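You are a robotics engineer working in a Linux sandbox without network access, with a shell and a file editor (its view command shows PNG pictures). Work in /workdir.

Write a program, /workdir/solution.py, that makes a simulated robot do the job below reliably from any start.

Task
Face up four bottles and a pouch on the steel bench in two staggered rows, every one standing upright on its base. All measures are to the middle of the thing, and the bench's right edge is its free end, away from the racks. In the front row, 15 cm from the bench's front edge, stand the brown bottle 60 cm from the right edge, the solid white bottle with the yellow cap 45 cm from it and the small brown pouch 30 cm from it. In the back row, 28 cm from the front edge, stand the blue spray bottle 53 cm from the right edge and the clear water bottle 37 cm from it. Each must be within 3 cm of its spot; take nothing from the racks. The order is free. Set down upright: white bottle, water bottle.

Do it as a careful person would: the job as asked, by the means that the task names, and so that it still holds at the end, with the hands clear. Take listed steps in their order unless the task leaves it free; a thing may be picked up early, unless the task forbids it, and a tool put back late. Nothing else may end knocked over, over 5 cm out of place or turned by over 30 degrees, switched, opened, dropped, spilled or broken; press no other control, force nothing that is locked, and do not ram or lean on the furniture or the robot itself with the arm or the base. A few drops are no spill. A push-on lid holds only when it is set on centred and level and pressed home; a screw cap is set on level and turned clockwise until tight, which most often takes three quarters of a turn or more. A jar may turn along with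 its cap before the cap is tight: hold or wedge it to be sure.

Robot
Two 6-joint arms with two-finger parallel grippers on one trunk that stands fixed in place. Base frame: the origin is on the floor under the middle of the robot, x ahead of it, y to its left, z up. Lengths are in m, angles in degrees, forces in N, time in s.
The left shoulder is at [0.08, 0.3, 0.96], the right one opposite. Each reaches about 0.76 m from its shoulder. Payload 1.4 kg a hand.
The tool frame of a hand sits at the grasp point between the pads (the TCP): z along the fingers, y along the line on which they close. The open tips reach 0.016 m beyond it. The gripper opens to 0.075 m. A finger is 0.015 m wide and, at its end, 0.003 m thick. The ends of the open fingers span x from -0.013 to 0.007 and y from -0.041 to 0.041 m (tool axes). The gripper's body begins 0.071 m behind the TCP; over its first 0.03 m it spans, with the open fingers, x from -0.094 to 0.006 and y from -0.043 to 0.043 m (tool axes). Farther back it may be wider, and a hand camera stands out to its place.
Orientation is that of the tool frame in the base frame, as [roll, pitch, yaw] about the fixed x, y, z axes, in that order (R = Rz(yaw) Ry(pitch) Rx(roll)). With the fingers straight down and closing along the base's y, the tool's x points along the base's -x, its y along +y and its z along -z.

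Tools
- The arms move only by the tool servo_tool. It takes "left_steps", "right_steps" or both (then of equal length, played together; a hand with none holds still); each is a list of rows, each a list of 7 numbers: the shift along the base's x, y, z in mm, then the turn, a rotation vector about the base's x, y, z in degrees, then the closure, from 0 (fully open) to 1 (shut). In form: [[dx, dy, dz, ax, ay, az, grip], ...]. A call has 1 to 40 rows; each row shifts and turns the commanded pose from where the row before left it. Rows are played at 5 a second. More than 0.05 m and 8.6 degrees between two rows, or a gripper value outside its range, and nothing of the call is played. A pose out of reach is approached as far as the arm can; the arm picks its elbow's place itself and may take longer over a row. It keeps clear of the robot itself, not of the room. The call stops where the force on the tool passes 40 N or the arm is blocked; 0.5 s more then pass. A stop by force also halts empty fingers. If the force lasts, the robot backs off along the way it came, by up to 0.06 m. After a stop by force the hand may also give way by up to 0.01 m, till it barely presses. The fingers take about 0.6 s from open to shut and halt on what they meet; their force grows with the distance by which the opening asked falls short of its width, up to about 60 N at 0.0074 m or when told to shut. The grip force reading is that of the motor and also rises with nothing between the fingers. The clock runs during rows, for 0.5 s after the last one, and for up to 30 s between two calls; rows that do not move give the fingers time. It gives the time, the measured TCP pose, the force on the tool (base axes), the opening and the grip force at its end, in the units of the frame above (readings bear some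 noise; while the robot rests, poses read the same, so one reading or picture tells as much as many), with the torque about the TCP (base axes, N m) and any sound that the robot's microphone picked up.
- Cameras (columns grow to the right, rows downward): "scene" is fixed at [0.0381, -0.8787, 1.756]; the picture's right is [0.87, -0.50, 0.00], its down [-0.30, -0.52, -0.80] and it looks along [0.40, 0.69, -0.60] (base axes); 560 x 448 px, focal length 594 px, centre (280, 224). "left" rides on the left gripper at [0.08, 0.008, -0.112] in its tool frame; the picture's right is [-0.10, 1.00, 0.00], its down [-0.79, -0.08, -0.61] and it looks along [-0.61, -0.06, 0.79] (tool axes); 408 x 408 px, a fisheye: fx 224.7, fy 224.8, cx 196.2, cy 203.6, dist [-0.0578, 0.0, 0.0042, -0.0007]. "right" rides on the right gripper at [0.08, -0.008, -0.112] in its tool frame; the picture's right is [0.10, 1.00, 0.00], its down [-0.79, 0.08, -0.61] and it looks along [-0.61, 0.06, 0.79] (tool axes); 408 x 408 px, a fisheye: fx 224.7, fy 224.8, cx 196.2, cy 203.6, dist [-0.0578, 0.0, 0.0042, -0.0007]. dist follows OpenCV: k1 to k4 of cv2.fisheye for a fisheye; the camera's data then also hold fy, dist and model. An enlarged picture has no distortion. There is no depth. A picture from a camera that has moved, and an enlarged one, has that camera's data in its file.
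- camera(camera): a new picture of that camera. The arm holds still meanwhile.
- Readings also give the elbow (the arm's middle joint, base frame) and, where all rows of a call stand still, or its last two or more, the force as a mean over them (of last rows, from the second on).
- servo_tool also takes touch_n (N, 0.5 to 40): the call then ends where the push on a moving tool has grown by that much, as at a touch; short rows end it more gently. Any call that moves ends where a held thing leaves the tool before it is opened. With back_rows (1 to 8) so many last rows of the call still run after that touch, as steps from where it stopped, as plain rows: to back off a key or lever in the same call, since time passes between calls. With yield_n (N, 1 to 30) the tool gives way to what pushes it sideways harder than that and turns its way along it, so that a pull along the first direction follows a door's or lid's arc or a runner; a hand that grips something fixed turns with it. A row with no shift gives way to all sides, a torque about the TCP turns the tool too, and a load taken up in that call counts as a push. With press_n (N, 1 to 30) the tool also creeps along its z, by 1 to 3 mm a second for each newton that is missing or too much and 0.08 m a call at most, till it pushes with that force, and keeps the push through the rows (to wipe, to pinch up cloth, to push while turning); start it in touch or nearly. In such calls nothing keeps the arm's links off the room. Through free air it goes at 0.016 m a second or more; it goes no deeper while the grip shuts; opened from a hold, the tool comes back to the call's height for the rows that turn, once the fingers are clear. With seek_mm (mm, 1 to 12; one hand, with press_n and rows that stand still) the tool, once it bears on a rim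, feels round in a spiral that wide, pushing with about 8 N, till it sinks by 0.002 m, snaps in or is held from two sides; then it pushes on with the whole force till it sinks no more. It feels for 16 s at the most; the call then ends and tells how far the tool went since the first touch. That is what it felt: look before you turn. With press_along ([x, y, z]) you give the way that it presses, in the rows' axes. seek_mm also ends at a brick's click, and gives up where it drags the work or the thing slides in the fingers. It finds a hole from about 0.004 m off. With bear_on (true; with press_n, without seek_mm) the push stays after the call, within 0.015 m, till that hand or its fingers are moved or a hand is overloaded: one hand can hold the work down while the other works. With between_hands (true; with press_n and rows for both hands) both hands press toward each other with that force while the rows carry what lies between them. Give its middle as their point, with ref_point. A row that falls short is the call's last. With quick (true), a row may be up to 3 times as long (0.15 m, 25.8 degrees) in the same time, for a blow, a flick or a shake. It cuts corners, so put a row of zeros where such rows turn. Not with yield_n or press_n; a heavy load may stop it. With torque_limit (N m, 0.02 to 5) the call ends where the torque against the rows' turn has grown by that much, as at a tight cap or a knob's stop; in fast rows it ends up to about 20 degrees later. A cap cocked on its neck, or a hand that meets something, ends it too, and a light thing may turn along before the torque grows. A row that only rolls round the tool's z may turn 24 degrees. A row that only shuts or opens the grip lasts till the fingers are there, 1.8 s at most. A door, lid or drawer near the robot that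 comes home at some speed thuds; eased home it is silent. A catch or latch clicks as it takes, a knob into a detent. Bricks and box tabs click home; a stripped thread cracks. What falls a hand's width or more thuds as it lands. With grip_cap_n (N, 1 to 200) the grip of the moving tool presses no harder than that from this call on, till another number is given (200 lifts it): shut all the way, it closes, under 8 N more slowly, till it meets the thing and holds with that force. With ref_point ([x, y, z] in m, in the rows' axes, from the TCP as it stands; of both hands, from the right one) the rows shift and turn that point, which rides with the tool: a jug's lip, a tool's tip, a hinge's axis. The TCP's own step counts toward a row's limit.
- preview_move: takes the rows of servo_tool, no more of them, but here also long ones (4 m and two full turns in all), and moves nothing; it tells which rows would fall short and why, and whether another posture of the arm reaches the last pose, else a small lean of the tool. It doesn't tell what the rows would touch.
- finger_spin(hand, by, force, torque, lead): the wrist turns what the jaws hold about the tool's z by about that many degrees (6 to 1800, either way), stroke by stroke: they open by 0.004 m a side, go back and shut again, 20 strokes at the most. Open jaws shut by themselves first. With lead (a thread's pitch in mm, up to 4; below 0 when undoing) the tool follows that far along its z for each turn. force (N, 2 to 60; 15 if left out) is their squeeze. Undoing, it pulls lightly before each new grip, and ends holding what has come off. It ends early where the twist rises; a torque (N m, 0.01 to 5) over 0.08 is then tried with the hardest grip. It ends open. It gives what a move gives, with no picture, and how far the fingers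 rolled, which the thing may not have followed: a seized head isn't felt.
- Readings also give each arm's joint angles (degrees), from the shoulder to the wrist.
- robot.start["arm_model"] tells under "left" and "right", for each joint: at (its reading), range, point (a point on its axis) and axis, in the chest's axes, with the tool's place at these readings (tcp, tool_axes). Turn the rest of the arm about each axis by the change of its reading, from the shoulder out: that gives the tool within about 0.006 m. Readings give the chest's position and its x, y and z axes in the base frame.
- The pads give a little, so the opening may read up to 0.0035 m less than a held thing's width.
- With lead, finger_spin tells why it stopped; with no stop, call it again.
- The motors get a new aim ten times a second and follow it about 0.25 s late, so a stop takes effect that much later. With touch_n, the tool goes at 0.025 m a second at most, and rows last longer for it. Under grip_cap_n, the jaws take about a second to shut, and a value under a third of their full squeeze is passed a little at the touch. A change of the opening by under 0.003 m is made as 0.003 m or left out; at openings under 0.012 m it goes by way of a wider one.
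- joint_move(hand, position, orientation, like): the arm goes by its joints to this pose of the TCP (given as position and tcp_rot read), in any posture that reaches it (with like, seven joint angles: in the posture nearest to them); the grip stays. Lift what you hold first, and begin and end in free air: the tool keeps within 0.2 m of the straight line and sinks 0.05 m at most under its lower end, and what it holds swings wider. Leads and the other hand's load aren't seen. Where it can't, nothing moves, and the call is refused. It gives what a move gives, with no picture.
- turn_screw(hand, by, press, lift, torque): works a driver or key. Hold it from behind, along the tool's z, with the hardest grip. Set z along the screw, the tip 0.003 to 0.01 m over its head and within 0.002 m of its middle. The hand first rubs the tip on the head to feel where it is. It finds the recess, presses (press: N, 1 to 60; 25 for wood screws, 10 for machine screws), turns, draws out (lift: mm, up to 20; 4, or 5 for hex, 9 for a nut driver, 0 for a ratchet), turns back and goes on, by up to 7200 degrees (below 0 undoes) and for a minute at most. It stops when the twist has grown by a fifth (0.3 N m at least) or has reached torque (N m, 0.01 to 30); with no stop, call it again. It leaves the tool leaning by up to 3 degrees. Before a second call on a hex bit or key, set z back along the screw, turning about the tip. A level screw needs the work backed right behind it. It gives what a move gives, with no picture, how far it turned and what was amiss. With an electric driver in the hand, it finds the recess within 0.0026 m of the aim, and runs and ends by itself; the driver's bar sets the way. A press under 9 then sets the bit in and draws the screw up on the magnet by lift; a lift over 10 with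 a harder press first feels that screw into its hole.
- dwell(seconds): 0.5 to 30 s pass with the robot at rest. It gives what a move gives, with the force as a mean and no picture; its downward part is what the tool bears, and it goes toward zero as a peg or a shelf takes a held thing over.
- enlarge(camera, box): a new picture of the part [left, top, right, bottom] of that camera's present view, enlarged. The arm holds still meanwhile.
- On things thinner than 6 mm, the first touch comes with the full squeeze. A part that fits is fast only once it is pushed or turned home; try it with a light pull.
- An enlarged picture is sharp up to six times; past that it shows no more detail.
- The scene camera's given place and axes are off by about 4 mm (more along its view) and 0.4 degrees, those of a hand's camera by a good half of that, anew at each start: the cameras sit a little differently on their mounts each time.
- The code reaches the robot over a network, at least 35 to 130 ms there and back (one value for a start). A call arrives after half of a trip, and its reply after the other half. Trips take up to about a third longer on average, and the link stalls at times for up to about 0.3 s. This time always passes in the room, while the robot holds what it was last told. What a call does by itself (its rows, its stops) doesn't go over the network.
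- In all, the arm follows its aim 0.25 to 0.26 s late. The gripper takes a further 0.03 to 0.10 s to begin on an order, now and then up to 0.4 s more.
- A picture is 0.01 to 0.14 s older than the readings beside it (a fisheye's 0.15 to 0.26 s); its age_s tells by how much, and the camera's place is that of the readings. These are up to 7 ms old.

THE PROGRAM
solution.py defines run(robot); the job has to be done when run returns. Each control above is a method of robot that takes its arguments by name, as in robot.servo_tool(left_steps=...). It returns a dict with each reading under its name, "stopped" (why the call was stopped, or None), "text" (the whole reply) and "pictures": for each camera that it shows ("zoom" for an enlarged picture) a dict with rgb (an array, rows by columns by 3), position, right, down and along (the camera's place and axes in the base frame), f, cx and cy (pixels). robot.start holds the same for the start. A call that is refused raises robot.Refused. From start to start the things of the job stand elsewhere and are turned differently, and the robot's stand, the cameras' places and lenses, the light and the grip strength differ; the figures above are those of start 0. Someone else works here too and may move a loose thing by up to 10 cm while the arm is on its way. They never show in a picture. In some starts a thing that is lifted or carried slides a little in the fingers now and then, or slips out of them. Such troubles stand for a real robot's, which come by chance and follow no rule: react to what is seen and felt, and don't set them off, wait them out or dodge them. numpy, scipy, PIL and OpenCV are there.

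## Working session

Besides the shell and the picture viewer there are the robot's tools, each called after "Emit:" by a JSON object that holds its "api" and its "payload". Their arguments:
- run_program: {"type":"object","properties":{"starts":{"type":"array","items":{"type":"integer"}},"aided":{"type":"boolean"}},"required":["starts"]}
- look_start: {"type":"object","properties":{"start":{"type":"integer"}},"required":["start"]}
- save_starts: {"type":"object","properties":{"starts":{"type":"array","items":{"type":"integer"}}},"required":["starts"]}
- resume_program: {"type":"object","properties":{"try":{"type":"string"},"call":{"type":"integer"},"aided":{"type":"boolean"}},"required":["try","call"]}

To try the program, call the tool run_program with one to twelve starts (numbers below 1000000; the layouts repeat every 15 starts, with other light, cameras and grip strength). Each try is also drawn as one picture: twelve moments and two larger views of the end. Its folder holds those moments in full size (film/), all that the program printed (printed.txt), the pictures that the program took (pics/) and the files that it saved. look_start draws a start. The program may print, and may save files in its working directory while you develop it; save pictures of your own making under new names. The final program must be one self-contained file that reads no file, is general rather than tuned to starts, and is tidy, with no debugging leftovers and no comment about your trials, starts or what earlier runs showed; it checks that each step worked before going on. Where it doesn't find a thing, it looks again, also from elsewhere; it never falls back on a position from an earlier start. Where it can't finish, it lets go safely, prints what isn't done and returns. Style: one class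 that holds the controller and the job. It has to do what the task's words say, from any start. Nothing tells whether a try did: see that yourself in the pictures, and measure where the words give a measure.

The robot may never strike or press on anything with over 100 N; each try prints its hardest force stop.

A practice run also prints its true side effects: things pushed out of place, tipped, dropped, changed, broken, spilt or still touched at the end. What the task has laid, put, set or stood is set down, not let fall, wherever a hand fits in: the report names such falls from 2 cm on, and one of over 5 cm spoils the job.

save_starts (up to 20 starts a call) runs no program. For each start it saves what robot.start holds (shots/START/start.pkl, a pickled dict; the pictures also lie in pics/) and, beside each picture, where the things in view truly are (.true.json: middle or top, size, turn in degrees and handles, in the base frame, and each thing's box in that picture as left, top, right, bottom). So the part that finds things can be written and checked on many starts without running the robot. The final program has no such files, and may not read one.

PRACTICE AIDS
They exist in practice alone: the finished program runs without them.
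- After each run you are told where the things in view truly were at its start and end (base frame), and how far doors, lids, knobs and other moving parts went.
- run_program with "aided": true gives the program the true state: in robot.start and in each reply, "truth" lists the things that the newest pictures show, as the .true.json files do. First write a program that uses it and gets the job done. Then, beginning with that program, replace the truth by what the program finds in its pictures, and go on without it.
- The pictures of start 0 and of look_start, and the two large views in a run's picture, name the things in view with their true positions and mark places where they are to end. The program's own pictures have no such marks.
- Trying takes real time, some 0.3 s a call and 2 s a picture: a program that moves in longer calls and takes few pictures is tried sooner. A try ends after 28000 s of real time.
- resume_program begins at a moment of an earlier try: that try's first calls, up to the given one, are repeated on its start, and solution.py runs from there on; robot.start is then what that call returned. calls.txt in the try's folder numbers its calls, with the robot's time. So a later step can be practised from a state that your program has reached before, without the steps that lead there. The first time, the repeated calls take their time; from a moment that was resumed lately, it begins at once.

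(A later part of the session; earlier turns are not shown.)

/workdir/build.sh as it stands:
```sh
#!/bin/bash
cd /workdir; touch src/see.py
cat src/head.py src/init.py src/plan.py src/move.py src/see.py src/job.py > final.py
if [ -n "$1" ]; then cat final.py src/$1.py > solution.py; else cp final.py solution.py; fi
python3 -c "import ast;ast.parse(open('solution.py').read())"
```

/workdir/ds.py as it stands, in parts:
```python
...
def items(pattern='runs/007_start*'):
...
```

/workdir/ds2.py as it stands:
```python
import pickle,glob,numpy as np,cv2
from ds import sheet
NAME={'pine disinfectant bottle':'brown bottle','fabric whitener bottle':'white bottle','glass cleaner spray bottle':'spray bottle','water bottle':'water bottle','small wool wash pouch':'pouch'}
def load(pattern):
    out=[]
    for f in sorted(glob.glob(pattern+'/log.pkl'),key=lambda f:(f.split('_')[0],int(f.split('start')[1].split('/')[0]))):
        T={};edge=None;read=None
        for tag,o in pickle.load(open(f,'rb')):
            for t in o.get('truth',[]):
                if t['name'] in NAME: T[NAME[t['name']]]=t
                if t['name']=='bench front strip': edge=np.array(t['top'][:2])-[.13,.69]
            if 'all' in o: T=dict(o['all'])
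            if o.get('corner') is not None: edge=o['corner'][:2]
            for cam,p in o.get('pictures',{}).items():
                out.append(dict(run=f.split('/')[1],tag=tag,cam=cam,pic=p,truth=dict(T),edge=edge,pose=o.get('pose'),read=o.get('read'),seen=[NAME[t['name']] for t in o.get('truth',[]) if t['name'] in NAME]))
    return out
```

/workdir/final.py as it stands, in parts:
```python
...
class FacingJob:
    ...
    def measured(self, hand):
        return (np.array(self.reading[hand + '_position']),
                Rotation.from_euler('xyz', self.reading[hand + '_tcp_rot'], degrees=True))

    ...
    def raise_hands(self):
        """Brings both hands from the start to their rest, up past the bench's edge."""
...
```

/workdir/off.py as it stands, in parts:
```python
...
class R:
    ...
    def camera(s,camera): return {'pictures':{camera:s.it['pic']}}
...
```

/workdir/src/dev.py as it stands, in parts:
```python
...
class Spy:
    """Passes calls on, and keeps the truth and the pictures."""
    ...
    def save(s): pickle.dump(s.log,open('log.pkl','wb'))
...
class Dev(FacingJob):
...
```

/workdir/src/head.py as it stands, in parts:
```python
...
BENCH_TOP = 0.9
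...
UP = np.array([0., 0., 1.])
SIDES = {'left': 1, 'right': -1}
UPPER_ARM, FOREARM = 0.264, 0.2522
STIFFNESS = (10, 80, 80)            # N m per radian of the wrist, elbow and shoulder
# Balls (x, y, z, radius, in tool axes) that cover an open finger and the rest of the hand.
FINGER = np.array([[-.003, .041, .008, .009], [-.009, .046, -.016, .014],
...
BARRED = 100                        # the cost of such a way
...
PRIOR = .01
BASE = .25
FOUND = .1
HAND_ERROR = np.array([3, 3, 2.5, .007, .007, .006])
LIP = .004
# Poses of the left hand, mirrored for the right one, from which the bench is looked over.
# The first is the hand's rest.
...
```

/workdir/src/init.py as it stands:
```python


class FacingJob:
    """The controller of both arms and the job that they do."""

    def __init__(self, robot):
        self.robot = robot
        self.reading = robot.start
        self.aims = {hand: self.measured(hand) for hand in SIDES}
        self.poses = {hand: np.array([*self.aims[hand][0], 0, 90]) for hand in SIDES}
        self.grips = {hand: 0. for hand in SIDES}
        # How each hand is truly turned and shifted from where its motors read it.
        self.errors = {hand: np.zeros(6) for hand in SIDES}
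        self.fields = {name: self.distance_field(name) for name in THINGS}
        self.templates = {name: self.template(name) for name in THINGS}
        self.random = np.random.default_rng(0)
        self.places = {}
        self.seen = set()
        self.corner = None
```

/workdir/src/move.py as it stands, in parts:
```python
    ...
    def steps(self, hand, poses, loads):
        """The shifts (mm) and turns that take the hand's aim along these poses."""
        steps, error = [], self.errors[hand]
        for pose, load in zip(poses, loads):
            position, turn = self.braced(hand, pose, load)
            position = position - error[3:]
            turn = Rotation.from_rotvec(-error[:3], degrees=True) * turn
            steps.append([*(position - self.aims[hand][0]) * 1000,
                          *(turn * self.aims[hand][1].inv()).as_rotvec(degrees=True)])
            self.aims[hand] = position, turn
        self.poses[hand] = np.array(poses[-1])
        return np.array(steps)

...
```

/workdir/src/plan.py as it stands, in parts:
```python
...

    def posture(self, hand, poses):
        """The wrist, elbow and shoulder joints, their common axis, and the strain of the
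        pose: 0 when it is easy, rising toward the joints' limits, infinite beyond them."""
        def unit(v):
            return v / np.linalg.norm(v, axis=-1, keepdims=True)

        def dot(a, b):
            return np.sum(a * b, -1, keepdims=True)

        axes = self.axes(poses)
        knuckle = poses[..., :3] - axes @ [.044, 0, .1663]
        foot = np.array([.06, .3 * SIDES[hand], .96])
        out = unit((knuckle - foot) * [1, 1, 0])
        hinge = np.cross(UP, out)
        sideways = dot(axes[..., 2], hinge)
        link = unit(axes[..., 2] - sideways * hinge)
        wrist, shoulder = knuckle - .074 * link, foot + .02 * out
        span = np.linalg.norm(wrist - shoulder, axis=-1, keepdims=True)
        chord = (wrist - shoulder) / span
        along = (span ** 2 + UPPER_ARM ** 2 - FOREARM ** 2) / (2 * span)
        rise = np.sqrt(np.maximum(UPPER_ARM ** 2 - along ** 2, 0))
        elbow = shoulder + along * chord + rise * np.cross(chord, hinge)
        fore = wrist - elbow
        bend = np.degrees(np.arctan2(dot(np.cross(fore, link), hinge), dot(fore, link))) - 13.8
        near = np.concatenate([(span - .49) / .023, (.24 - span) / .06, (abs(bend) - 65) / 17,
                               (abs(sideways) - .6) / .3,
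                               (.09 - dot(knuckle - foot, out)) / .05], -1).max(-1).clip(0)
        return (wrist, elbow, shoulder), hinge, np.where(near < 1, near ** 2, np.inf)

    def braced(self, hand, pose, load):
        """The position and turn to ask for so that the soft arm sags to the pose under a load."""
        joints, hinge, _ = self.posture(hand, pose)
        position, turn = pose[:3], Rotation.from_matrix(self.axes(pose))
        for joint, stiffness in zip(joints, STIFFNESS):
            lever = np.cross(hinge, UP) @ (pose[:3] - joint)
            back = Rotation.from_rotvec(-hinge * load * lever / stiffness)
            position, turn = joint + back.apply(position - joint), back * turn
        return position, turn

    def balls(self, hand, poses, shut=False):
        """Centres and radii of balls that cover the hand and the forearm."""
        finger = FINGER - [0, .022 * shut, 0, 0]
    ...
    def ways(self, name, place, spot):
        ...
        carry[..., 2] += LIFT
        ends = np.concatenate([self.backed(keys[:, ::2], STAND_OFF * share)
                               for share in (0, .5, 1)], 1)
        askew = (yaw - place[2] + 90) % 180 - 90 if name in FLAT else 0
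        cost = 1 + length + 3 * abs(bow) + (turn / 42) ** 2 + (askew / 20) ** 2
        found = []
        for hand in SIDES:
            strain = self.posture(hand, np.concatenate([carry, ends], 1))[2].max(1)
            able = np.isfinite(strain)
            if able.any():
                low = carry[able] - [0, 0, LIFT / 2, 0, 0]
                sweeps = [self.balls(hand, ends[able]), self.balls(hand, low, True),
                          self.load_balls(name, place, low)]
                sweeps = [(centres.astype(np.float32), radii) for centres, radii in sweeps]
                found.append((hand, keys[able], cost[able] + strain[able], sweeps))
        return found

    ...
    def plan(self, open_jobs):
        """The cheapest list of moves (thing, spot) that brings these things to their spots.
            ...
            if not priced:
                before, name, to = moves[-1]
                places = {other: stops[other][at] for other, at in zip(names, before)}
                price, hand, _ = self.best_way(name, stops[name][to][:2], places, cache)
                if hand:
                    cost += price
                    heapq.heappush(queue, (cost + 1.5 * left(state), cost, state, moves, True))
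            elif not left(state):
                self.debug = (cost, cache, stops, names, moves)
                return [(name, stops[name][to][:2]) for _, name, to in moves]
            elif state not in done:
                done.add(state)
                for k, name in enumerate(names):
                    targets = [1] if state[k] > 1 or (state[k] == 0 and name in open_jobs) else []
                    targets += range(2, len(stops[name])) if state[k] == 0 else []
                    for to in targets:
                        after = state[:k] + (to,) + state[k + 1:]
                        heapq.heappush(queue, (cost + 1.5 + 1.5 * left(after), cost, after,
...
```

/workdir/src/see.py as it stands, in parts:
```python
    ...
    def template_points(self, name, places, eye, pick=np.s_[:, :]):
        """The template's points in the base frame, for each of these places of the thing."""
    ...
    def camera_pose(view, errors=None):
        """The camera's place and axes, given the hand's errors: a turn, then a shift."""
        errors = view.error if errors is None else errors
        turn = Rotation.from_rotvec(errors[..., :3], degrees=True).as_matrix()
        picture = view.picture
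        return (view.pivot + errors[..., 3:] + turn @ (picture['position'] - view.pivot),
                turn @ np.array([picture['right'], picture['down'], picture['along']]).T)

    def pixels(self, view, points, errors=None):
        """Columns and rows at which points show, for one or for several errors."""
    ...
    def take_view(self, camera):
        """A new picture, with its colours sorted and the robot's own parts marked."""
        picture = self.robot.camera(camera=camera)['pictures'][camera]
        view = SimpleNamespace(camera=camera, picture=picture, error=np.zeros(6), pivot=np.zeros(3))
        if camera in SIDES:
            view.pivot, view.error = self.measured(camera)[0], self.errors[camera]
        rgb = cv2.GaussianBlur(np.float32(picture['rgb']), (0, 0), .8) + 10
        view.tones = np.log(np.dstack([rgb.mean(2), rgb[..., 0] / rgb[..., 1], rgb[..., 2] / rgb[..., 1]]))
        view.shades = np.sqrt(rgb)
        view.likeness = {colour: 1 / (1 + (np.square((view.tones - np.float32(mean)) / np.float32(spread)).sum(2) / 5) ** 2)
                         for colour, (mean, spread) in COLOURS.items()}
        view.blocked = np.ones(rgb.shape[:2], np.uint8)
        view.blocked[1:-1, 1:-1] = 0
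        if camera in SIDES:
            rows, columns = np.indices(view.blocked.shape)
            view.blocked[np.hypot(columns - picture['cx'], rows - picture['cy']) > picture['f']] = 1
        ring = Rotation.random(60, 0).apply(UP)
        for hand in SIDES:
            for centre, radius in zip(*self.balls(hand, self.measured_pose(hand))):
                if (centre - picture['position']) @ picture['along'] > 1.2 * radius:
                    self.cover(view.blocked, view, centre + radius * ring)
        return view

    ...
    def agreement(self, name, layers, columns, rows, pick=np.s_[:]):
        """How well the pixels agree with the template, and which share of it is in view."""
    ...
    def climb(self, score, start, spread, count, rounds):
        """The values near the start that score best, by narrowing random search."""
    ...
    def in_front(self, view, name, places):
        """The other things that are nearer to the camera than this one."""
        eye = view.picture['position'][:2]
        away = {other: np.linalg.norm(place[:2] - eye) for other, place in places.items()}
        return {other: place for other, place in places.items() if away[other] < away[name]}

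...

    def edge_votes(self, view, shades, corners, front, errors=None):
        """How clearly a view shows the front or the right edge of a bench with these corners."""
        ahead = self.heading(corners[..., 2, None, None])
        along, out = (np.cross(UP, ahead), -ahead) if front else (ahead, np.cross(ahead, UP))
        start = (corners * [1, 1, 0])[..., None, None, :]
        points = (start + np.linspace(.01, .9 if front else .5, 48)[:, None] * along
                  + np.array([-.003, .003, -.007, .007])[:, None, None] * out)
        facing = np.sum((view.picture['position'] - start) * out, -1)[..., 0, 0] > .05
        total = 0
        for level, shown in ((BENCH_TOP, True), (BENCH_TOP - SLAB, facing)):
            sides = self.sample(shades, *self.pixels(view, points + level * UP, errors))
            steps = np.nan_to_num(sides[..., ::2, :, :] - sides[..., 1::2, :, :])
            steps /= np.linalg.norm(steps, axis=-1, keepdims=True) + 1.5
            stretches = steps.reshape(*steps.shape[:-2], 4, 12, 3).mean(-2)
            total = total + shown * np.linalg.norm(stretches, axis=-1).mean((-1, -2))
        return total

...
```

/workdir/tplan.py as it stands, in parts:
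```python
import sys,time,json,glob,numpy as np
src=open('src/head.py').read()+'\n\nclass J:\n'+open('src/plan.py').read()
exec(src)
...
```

```bash
cd /workdir && cat off.py t4.py && ls runs | tail -20 && cut -c1-230 runs/014_start20/log.txt | sed -n 1,70p
```

```text
import numpy as np,cv2,pickle,time,os
import final as F
from ds2 import *
np.set_printoptions(precision=3,suppress=True,linewidth=200)
class R:
    def __init__(s,read): s.start=read
    def camera(s,camera): return {'pictures':{camera:s.it['pic']}}
def tplace(t):
    yaw=t.get('yaw')
    if yaw is None:
        c=np.array(t['corners']);d=c[0]-c[2];yaw=np.degrees(np.arctan2(d[1],d[0]))
    return np.array([*t['centre'][:2],yaw])
def tplaces(it): return {n:tplace(t)*([1,1,1] if n in F.FLAT else [1,1,0]) for n,t in it['truth'].items()}
def job(it): return F.FacingJob(R(it['read']))
def view(J,it):
    J.robot.it=it;J.reading=it['read'];return J.take_view(it['cam'])
def draw(J,v,places,z=2,extra=None):
    im=v.picture['rgb'].copy();im[v.blocked>0]=im[v.blocked>0]*.7+[50,0,0]
    im=cv2.resize(im,None,fx=z,fy=z,interpolation=cv2.INTER_CUBIC)
    P=[J.template_points(n,p,J.camera_pose(v)[0])[2:].mean(0) for n,p in places.items()]+([extra] if extra is not None else [])
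    for p in P:
        for x,y in zip(*J.pixels(v,p)):
            if abs(x)<2000 and abs(y)<2000: cv2.circle(im,(int((x+.5)*z),int((y+.5)*z)),1,(255,0,255),-1)
    return im if v.camera=='scene' else im[::-1,::-1]
def data():
    if not os.path.exists('data.pkl'):
        I=load('runs/007_start*')+load('runs/013_start*')
        rd=None
        for i in I:
            if i['read'] is not None: rd=i['read']
            i['read']=rd
        pickle.dump(I,open('data.pkl','wb'))
    return pickle.load(open('data.pkl','rb'))
from off import *
import sys
from multiprocessing import Pool
I=data()
G=[I[k:k+3] for k in range(len(I)-2) if [i['cam'] for i in I[k:k+3]]==['scene','left','right'] and I[k]['tag'] in('park','survey') and I[k+1]['tag']==I[k]['tag']]
def one(k):
    g=G[k];edge=g[2]['edge']-[.003,.006];J=job(g[0]);t=time.time();V=[view(J,it) for it in g];seen=J.locate(V);t1=time.time();J.find_corner(V);P=tplaces(g[2])
    ce=(J.corner-[*edge,0])*[1000,1000,1]
    E=np.array([(J.places.get(n,np.full(3,np.nan))-P[n])*[1000,1000,1] for n in F.THINGS]);rel=E[:,:2]-ce[:2]
    rel=1000*np.array([J.bench_measures(J.places.get(n,np.full(3,np.nan)))-(P[n][:2]-edge) for n in F.THINGS])
    print(k,g[0]['run'],'corner',ce.round(1),np.round(J.edge_worth,2),'rel',' '.join('%3.0f,%3.0f'%tuple(r) for r in rel),'yaw',E[3:,2].round(),'w',np.round(min(J.worth.values()),1),'%.0f'%(time.time()-t),(V[2].error[3:]*1000).round(),flush=True)
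    return rel
if __name__=='__main__':
    cv2.setNumThreads(1);ks=eval(sys.argv[1]) if len(sys.argv)>1 else range(len(G))
    with Pool(2) as p: O=np.array(p.map(one,ks))
    print(len(G),np.nanmean(O,0).T,np.nanstd(O,0).T,np.nanmax(abs(O)))
007_start9
008_start6
009_start2
009_start6
010_start6
011_start6
012_start2
012_start6
013_start0
013_start1
013_start4
013_start8
014_start20
014_start22
014_start28
014_start4
015_start20
015_start28
016_start4
016_start9
  3.5 r  14   see bro 2.0(-6,7) whi 1.8(-6,8) pou 1.4(-8,8,-3) spr 1.5(-7,7,-1) wat 1.4(-5,7) l[-3,-6,1,-8,6,9] r[1,1,1,-5,7,10] 
  3.5 r  15 corner [ 0.307 -0.474  0.294] [ 0.31  -0.475  0.   ] [1.18 0.94 1.32 0.42]
  3.5 r  33 plan [('white', [0.15, 0.45]), ('brown', [0.15, 0.6]), ('pouch', [0.12, 0.1]), ('water', [0.28, 0.37]), ('pouch', [0.15, 0.3]), ('spray', [0.28, 0.53])]
 23.1 r  52   see bro 1.1(-7,7) whi 1.3(-5,7) pou 0.6(-11,3,1) spr 1.2(-9,6,-4) wat 0.8(-5,7) r[0,1,2,-9,6,-5] 
 32.7 r  58 grasp white bottle right [ 0.65  -0.101  1.088 20.    16.   ] True gap 0.0283 err [0. 1. 1.] pushed [ 0. -1.  1.] 0
 39.5 r  68 carry [ 0.454 -0.023  1.088 20.    16.   ] True gap 0.0283 err [2. 3. 1.] thing [ 7. -6.  1.] 1
 45.9 r  72 moved white bottle True off [ 6. -6.] 0 -89.0
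 45.9 r  83   see bro 1.9(-7,7) whi 2.5(-6,5) pou 1.3(-9,4,-3) spr 1.3(-7,7,2) wat 1.3(-6,6) l[-3,-5,2,-15,3,13] r[1,0,1,-8,3,-1] 
 56.9 r  96   see bro 1.7(-6,7) whi 0.9(-6,5) pou 0.7(-10,3,-2) spr 0.8(-6,7,1) wat 0.8(-6,6) l[-4,-3,2,-18,2,14] 
 66.0 r 101 grasp brown bottle left [  0.649   0.039   1.077 -10.     16.   ] True gap 0.0287 err [1. 0. 2.] pushed [0. 0. 1.] 0
 72.6 r 109 carry [  0.454   0.127   1.077 -10.     16.   ] True gap 0.0287 err [-2. -0.  1.] thing [ 4. -6.  1.] 1
 78.0 r 113 moved brown bottle True off [ 3. -6.] 0 -90.0
 78.0 r 125   see bro 2.3(-8,6) whi 2.5(-6,4) pou 1.3(-9,4,-3) spr 1.3(-7,6,2) wat 1.3(-6,6) l[-3,-5,2,-13,4,14] r[1,0,1,-6,3,-2] 
 87.5 r 136   see bro 0.4(-9,4) whi 0.8(-7,4) pou 0.9(-9,3,-2) spr 0.8(-8,6,0) wat 0.9(-6,6) r[1,1,2,-7,2,-2] 
 95.7 r 143 grasp pouch right [ 0.488 -0.261  1.095 -3.304 24.   ] True gap 0.0016 err [ 0.  0. -0.] pushed [-5.  1.  0.] None
101.0 r 153 carry [ 0.426 -0.374  1.095 -3.304 24.   ] True gap 0.0015 err [ 0. -1. -5.] thing [ 9. -3. -1.] None
106.6 r 161 moved pouch True off [ 9. -4.] None -4
106.6 r 170   see bro 2.3(-8,5) whi 2.5(-6,4) pou 1.1(-5,3,4) spr 1.3(-8,6,2) wat 1.4(-6,6) l[-3,-5,2,-13,2,14] r[1,-1,2,-5,2,-4] 
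116.6 r 183   see bro 0.6(-8,5) whi 0.4(-6,5) pou 0.6(-6,2,4) spr 0.5(-8,6,-2) wat 1.3(-6,6) r[1,1,2,-5,7,-4] 
125.8 r 190 grasp water bottle right [ 0.639 -0.274  1.105  0.    16.   ] True gap 0.0301 err [ 0.  0. -1.] pushed [0. 0. 1.] 0
131.8 r 199 carry [ 0.585 -0.103  1.105 15.    16.   ] True gap 0.0301 err [4. 1. 0.] thing [10. -7.  1.] 0
138.8 r 205 moved water bottle True off [10. -7.] 0 70.0
138.8 r 214   see bro 2.3(-8,6) whi 2.5(-6,4) pou 1.1(-5,3,4) spr 1.3(-8,6,1) wat 1.4(-6,5) l[-3,-6,1,-12,5,12] r[1,-1,1,-7,4,-4] 
148.1 r 225   see bro 0.9(-7,5) whi 1.2(-6,5) pou 0.8(-5,4,10) spr 0.8(-8,5,2) wat 1.1(-6,5) r[1,0,0,-12,5,-1] 
157.4 r 235 grasp pouch right [ 0.43  -0.374  1.095 -0.241 24.   ] True gap 0.0016 err [ 2. -0.  1.] pushed [ 0. -1.  0.] None
163.8 r 247 carry [ 0.455 -0.173  1.095 -0.241 24.   ] True gap 0.0016 err [1. 1. 2.] thing [20. -6.  0.] None
169.8 r 255 moved pouch True off [30. -6.] None -3
169.8 r 264   see bro 2.3(-8,6) whi 2.5(-6,3) pou 1.4(-11,-4,7) spr 1.4(-8,5,2) wat 0.9(-8,4) l[-4,-6,1,-11,8,10] r[1,-1,2,-8,-1,-2] 
169.8 r 265 plan [('pouch', [0.15, 0.3]), ('spray', [0.28, 0.53])]
179.2 r 279   see bro 0.9(-9,6) whi 1.2(-6,3) pou 0.9(-7,3,7) spr 0.7(-8,6,2) wat 1.0(-7,4) r[1,1,1,-9,1,-5] 
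188.4 r 287 grasp pouch right [ 0.478 -0.176  1.095  4.088 24.   ] True gap 0.0016 err [2. 1. 0.] pushed [-1.  1.  0.] None
192.6 r 295 carry [ 0.455 -0.173  1.095  4.088 24.   ] True gap 0.0016 err [ 2.  2. -2.] thing [11.  0. -1.] None
199.0 r 304 moved pouch True off [14.  2.] None 3
199.0 r 312   see bro 2.3(-8,6) whi 2.4(-7,3) pou 1.6(-7,-1,5) spr 1.4(-8,6,3) wat 0.8(-7,4) l[-4,-6,1,-12,7,11] r[1,0,2,-7,0,-2] 
207.3 r 322   see bro 1.1(-7,5) whi 0.8(-7,5) pou 0.7(-8,-2,5) spr 1.1(-9,5,2) wat 0.8(-7,5) l[-5,-2,2,-16,5,13] 
215.7 r 328 grasp spray bottle left [ 0.617  0.17   1.123 -6.976 24.   ] True gap 0.0229 err [0. 0. 4.] pushed [ 1. -2.  1.] 1
220.0 r 333 left hand out of reach, approached as far as the arm can: row 18 (row 18: the arm is stretched; short by 0.008 m and 3.0 degrees)
220.0 r 333 carry [  0.584   0.057   1.123 -51.976  24.   ] False gap 0.0229 err [ 4. 28. 19.] thing [15. 25. 47.] 2
226.7 r 340 moved spray bottle False off [ 88. 160.] 93 -28.0
226.7 r 348   see bro 2.4(-7,6) whi 2.4(-6,3) pou 1.6(-7,-1,5) spr 0.0(-55,-47,30) wat 0.8(-7,5) l[-4,-5,1,-13,7,14] r[1,0,1,-8,1,1] UNSEEN {'spray bottle'}
237.5 r 364   see bro 2.5(-8,6) whi 2.4(-6,4) pou 1.5(-6,3,4) spr 0.0(-55,-47,30) wat 1.1(-7,5) l[-3,-5,2,-13,4,11] r[1,1,1,-2,6,4] UNSEEN {'spray bottle'}
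247.4 r 379   see bro 2.3(-8,6) whi 2.6(-7,4) pou 1.8(-7,1,6) spr -0.0(-55,-47,30) wat 1.0(-6,5) l[-6,-4,1,-18,-3,9] r[0,2,1,-9,4,0] UNSEEN {'spray bottle'}
258.1 r 394   see bro 1.8(-7,5) whi 1.6(-6,5) pou 1.4(-8,-2,4) spr 0.0(-55,-47,30) wat 0.8(-7,6) l[0,-3,2,-15,11,9] r[1,-1,1,-7,0,8] UNSEEN {'spray bottle'}
267.4 r 402 plan [('spray', [0.28, 0.53])]
271.0 r 410   see bro 1.0(-8,5) whi 0.8(-6,5) pou 0.7(-9,-4,7) spr 0.1(-109,-190,9) wat 0.8(-7,5) l[-4,-3,2,-14,3,14] 
271.0 r 410 CLOSE LOOK spray bottle False -0.06931526282658942
278.3 r 416 moved spray bottle False off [ 88. 160.] 93 -28.0
278.3 r 424   see bro 2.4(-7,5) whi 2.4(-6,5) pou 1.5(-5,3,4) spr 0.0(-109,-190,9) wat 0.7(-4,8) l[-4,-6,2,-16,3,12] r[1,0,1,-6,6,4] UNSEEN {'spray bottle'}
288.5 r 440   see bro 2.5(-8,6) whi 2.4(-6,4) pou 1.6(-7,2,4) spr 0.0(-109,-190,9) wat 1.1(-6,5) l[-3,-5,2,-12,5,10] r[1,1,1,-3,5,6] UNSEEN {'spray bottle'}
298.1 r 457   see bro 2.3(-7,5) whi 2.6(-6,4) pou 1.8(-5,3,5) spr -0.0(-109,-190,9) wat 1.0(-6,6) l[-6,-3,2,-16,-5,10] r[0,2,1,-7,6,0] UNSEEN {'spray bottle'}
309.7 r 479   see bro 1.8(-8,5) whi 1.6(-7,6) pou 1.4(-6,2,5) spr 0.0(-109,-190,9) wat 0.9(-7,5) l[1,-4,2,-18,10,9] r[1,0,2,2,4,10] UNSEEN {'spray bottle'}
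320.4 r 488 plan [('spray', [0.28, 0.53])]
324.0 r 496   see bro 0.9(-7,5) whi 1.3(-7,5) pou 0.8(-6,2,4) spr 0.1(-109,-190,9) wat 1.0(-6,5) l[-5,-3,2,-15,0,16] UNSEEN {'spray bottle'}
324.0 r 496 CLOSE LOOK spray bottle False None
331.4 r 502 moved spray bottle False off [ 88. 160.] 93 -28.0
331.4 r 510   see bro 2.3(-7,5) whi 2.4(-6,4) pou 1.5(-6,2,4) spr 0.0(-109,-190,9) wat 0.8(-5,6) l[-3,-6,2,-16,4,13] r[1,1,1,-4,5,5] UNSEEN {'spray bottle'}
342.0 r 529   see bro 2.5(-7,5) whi 2.4(-6,4) pou 1.3(-10,2,5) spr 0.0(-109,-190,9) wat 1.2(-6,5) l[-3,-5,2,-11,5,10] r[1,1,1,-2,6,5] UNSEEN {'spray bottle'}
353.0 r 546   see bro 2.3(-7,5) whi 2.5(-6,4) pou 1.8(-6,2,4) spr -0.0(-109,-190,9) wat 1.1(-6,5) l[-6,-3,1,-15,-4,9] r[0,2,1,-8,6,1] UNSEEN {'spray bottle'}
364.4 r 563   see bro 1.8(-7,5) whi 1.6(-6,5) pou 1.4(-6,2,5) spr -0.0(-109,-190,9) wat 0.9(-6,5) l[0,-3,2,-16,10,8] r[1,0,2,1,6,7] UNSEEN {'spray bottle'}
374.7 r 571 plan [('spray', [0.28, 0.53])]
378.2 r 585   see bro 0.9(-7,5) whi 1.3(-7,5) pou 0.8(-6,2,5) spr 0.1(-109,-190,9) wat 1.0(-6,5) l[-5,-3,1,-15,1,16] UNSEEN {'spray bottle'}
378.2 r 585 CLOSE LOOK spray bottle False None
386.8 r 591 moved spray bottle False off [ 88. 160.] 93 -28.0
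386.8 r 602   see bro 2.4(-7,5) whi 2.4(-6,4) pou 1.4(-5,3,4) spr 0.0(-109,-190,9) wat 0.8(-6,7) l[-4,-6,2,-16,3,12] r[1,1,1,-4,6,5] UNSEEN {'spray bottle'}
397.6 r 622   see bro 2.5(-7,5) whi 2.4(-6,4) pou 1.6(-5,3,5) spr 0.0(-109,-190,9) wat 1.1(-6,6) l[-3,-5,2,-11,6,11] r[1,1,1,-2,7,6] UNSEEN {'spray bottle'}
408.0 r 640   see bro 2.3(-7,5) whi 2.6(-6,4) pou 1.8(-5,3,5) spr -0.0(-109,-190,9) wat 1.1(-6,5) l[-6,-3,1,-14,-4,9] r[0,2,1,-9,6,2] UNSEEN {'spray bottle'}
418.8 r 663   see bro 1.7(-7,5) whi 1.6(-6,5) pou 1.4(-6,1,4) spr 0.0(-109,-190,9) wat 0.9(-6,4) l[1,-3,2,-16,11,9] r[0,0,2,1,5,10] UNSEEN {'spray bottle'}
429.8 r 672 plan [('spray', [0.28, 0.53])]
433.4 r 686   see bro 0.9(-7,6) whi 1.3(-6,5) pou 0.8(-4,5,5) spr 0.1(-109,-190,9) wat 1.1(-6,5) l[-4,-3,1,-14,0,17] UNSEEN {'spray bottle'}
433.4 r 686 CLOSE LOOK spray bottle False None
```

```bash
cd /workdir && cp -r src bak/src_016 && python3 - <<'E'
import re
def sub(f,a,b):
    s=open(f).read();assert s.count(a)==1,(f,a,s.count(a));open(f,'w').write(s.replace(a,b))
# --- arm model works on the pose as the motors read it
sub('src/plan.py','''    def posture(self, hand, poses):
        """The wrist, elbow and shoulder joints, their common axis, and the strain of the
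        pose: 0 when it is easy, rising toward the joints' limits, infinite beyond them."""
''','''    def as_read(self, hand, poses):
        """The position and axes that the motors read when a hand truly stands at a pose."""
        error = self.errors[hand]
        back = Rotation.from_rotvec(-error[:3], degrees=True).as_matrix()
        return poses[..., :3] - error[3:], back @ self.axes(poses)

    def posture(self, hand, poses):
        """The wrist, elbow and shoulder joints, their common axis, and the strain of the
        pose: 0 when it is easy, rising toward the joints' limits, BARRED beyond them."""
''')
sub('src/plan.py','''        axes = self.axes(poses)
        knuckle = poses[..., :3] - axes @ [.044, 0, .1663]
''','''        position, axes = self.as_read(hand, poses)
        knuckle = position - axes @ [.044, 0, .1663]
''')
sub('src/plan.py','''(span - .49) / .023,''','''(span - FULL_REACH) / .023 + 1,''')
sub('src/plan.py','''np.where(near < 1, near ** 2, np.inf)''','''np.where(near < 1, near ** 2, BARRED)''')
sub('src/plan.py','''        """The position and turn to ask for so that the soft arm sags to the pose under a load."""
        joints, hinge, _ = self.posture(hand, pose)
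        position, turn = pose[:3], Rotation.from_matrix(self.axes(pose))
        for joint, stiffness in zip(joints, STIFFNESS):
            lever = np.cross(hinge, UP) @ (pose[:3] - joint)
            back = Rotation.from_rotvec(-hinge * load * lever / stiffness)
''','''        """The position and turn to ask for so that the soft arm sags to the pose under a load.
        A pose that is too far is first drawn in to the arm's reach."""
        (wrist, _, shoulder), hinge, _ = self.posture(hand, pose)
        out, arm = np.cross(hinge, UP), wrist - shoulder
        excess = max(arm @ out - np.sqrt(max(FULL_REACH ** 2 - arm[2] ** 2, 0)), 0)
        pose = pose - np.append(excess * out, [0, 0])
        tip, axes = self.as_read(hand, pose)
        position, turn = tip, Rotation.from_matrix(axes)
        for joint, stiffness in zip(self.posture(hand, pose)[0], STIFFNESS):
            back = Rotation.from_rotvec(-hinge * load * (out @ (tip - joint)) / stiffness)
''')
sub('src/plan.py','able = np.isfinite(strain)','able = strain < BARRED')
sub('src/plan.py','''                self.debug = (cost, cache, stops, names, moves)
''','')
sub('src/head.py','UPPER_ARM, FOREARM = 0.264, 0.2522\n','UPPER_ARM, FOREARM = 0.264, 0.2522\nFULL_REACH = 0.511                  # from the shoulder to the wrist\n')
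sub('src/move.py','''        steps, error = [], self.errors[hand]
''','''        steps = []
''')
sub('src/move.py','''            position = position - error[3:]
            turn = Rotation.from_rotvec(-error[:3], degrees=True) * turn
''','')
E
grep -n "def \|REACH" tplan.py | head -20; cat ds2.py
```

```text
6:def layout(s):
import pickle,glob,numpy as np,cv2
from ds import sheet
NAME={'pine disinfectant bottle':'brown bottle','fabric whitener bottle':'white bottle','glass cleaner spray bottle':'spray bottle','water bottle':'water bottle','small wool wash pouch':'pouch'}
def load(pattern):
    out=[]
    for f in sorted(glob.glob(pattern+'/log.pkl'),key=lambda f:(f.split('_')[0],int(f.split('start')[1].split('/')[0]))):
        T={};edge=None;read=None
        for tag,o in pickle.load(open(f,'rb')):
            for t in o.get('truth',[]):
                if t['name'] in NAME: T[NAME[t['name']]]=t
                if t['name']=='bench front strip': edge=np.array(t['top'][:2])-[.13,.69]
            if 'all' in o: T=dict(o['all'])
            if o.get('corner') is not None: edge=o['corner'][:2]
            for cam,p in o.get('pictures',{}).items():
                out.append(dict(run=f.split('/')[1],tag=tag,cam=cam,pic=p,truth=dict(T),edge=edge,pose=o.get('pose'),read=o.get('read'),seen=[NAME[t['name']] for t in o.get('truth',[]) if t['name'] in NAME]))
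    return out
```

```bash
cd /workdir && python3 - <<'E'
def sub(f,a,b):
    s=open(f).read();assert s.count(a)==1,(f,a,s.count(a));open(f,'w').write(s.replace(a,b))
sub('src/see.py','''        view = SimpleNamespace(camera=camera, picture=picture, error=np.zeros(6), pivot=np.zeros(3))
        if camera in SIDES:
            view.pivot, view.error = self.measured(camera)[0], self.errors[camera]
''','''        view = SimpleNamespace(camera=camera, picture=picture, error=self.errors[camera],
                               pivot=self.measured(camera)[0] if camera in SIDES else np.array(picture['position']))
''')
sub('src/init.py','''        # How each hand is truly turned and shifted from where its motors read it.
        self.errors = {hand: np.zeros(6) for hand in SIDES}
''','''        # How each hand and the scene camera are truly turned and shifted from their readings.
        self.errors = {camera: np.zeros(6) for camera in ('scene', *SIDES)}
''')
sub('src/head.py','LIP = .004\n','SCENE_ERROR = np.array([.35, .35, .35, .004, .004, .004])\nLIP = .004\n')
sub('src/see.py','''    def edge_votes(self''','''    def calibrate(self, views):
        """Finds how the scene camera sits on its mount, from the sizes of the things in its
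        picture and from where the hands stand among them."""
        scene = views[0]
        eye, axes = self.camera_pose(scene)
        middles = np.array([[*place[:2], BENCH_TOP + .1] for place in self.places.values()])
        marks = [(name, self.template_points(name, place, eye),
                  self.layers(scene, name, self.in_front(scene, name, self.places)))
                 for name, place in self.places.items()]

        def shifts(errors):
            eyes, turns = self.camera_pose(scene, errors)
            rays = (middles - eye) @ axes @ turns.swapaxes(-1, -2)
            down = middles - eyes[..., None, :]
            return rays * (down / rays)[..., 2:] - down

        def score(errors):
            moved = shifts(errors)
            total = -PRIOR * np.square(errors / SCENE_ERROR).sum(-1)
            for view in views[1:]:
                total -= PRIOR * np.square((view.error[3:] + moved.mean(-2)) / HAND_ERROR[3:]).sum(-1)
            for (name, points, layers), shift in zip(marks, moved.swapaxes(0, 1)):
                fit, seen = self.agreement(name, layers, *self.pixels(scene, points, errors - np.pad(shift, ((0, 0), (3, 0)))))
                total += SIZE * (fit - BASE * seen)
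            return total

        scene.error = self.errors['scene'] = self.climb(score, scene.error, SCENE_ERROR, 200, 8)
        moved = shifts(scene.error)
        self.places = {name: place + shift for (name, place), shift in zip(self.places.items(), moved)}
        for view in views[1:]:
            view.error = self.errors[view.camera] = view.error + np.pad(moved.mean(0), (3, 0))

    def edge_votes(self''')
sub('src/head.py','FOUND = .1\n','FOUND = .1\nSIZE = 1.\n')
E
./build.sh dev
cat > src/exp2.py <<'E'

exec(open('/workdir/src/dev.py').read()) if False else None
E
cat src/dev.py > src/exp2.py; cat >> src/exp2.py <<'E'
def run(robot):
    spy=Spy(robot);job=Dev(spy)
    job.raise_hands();spy.tag='survey'
    for c in ('scene','left','right'): spy.camera(camera=c)
    spy.save()
E
./build.sh exp2
```

```text
(no output)
```

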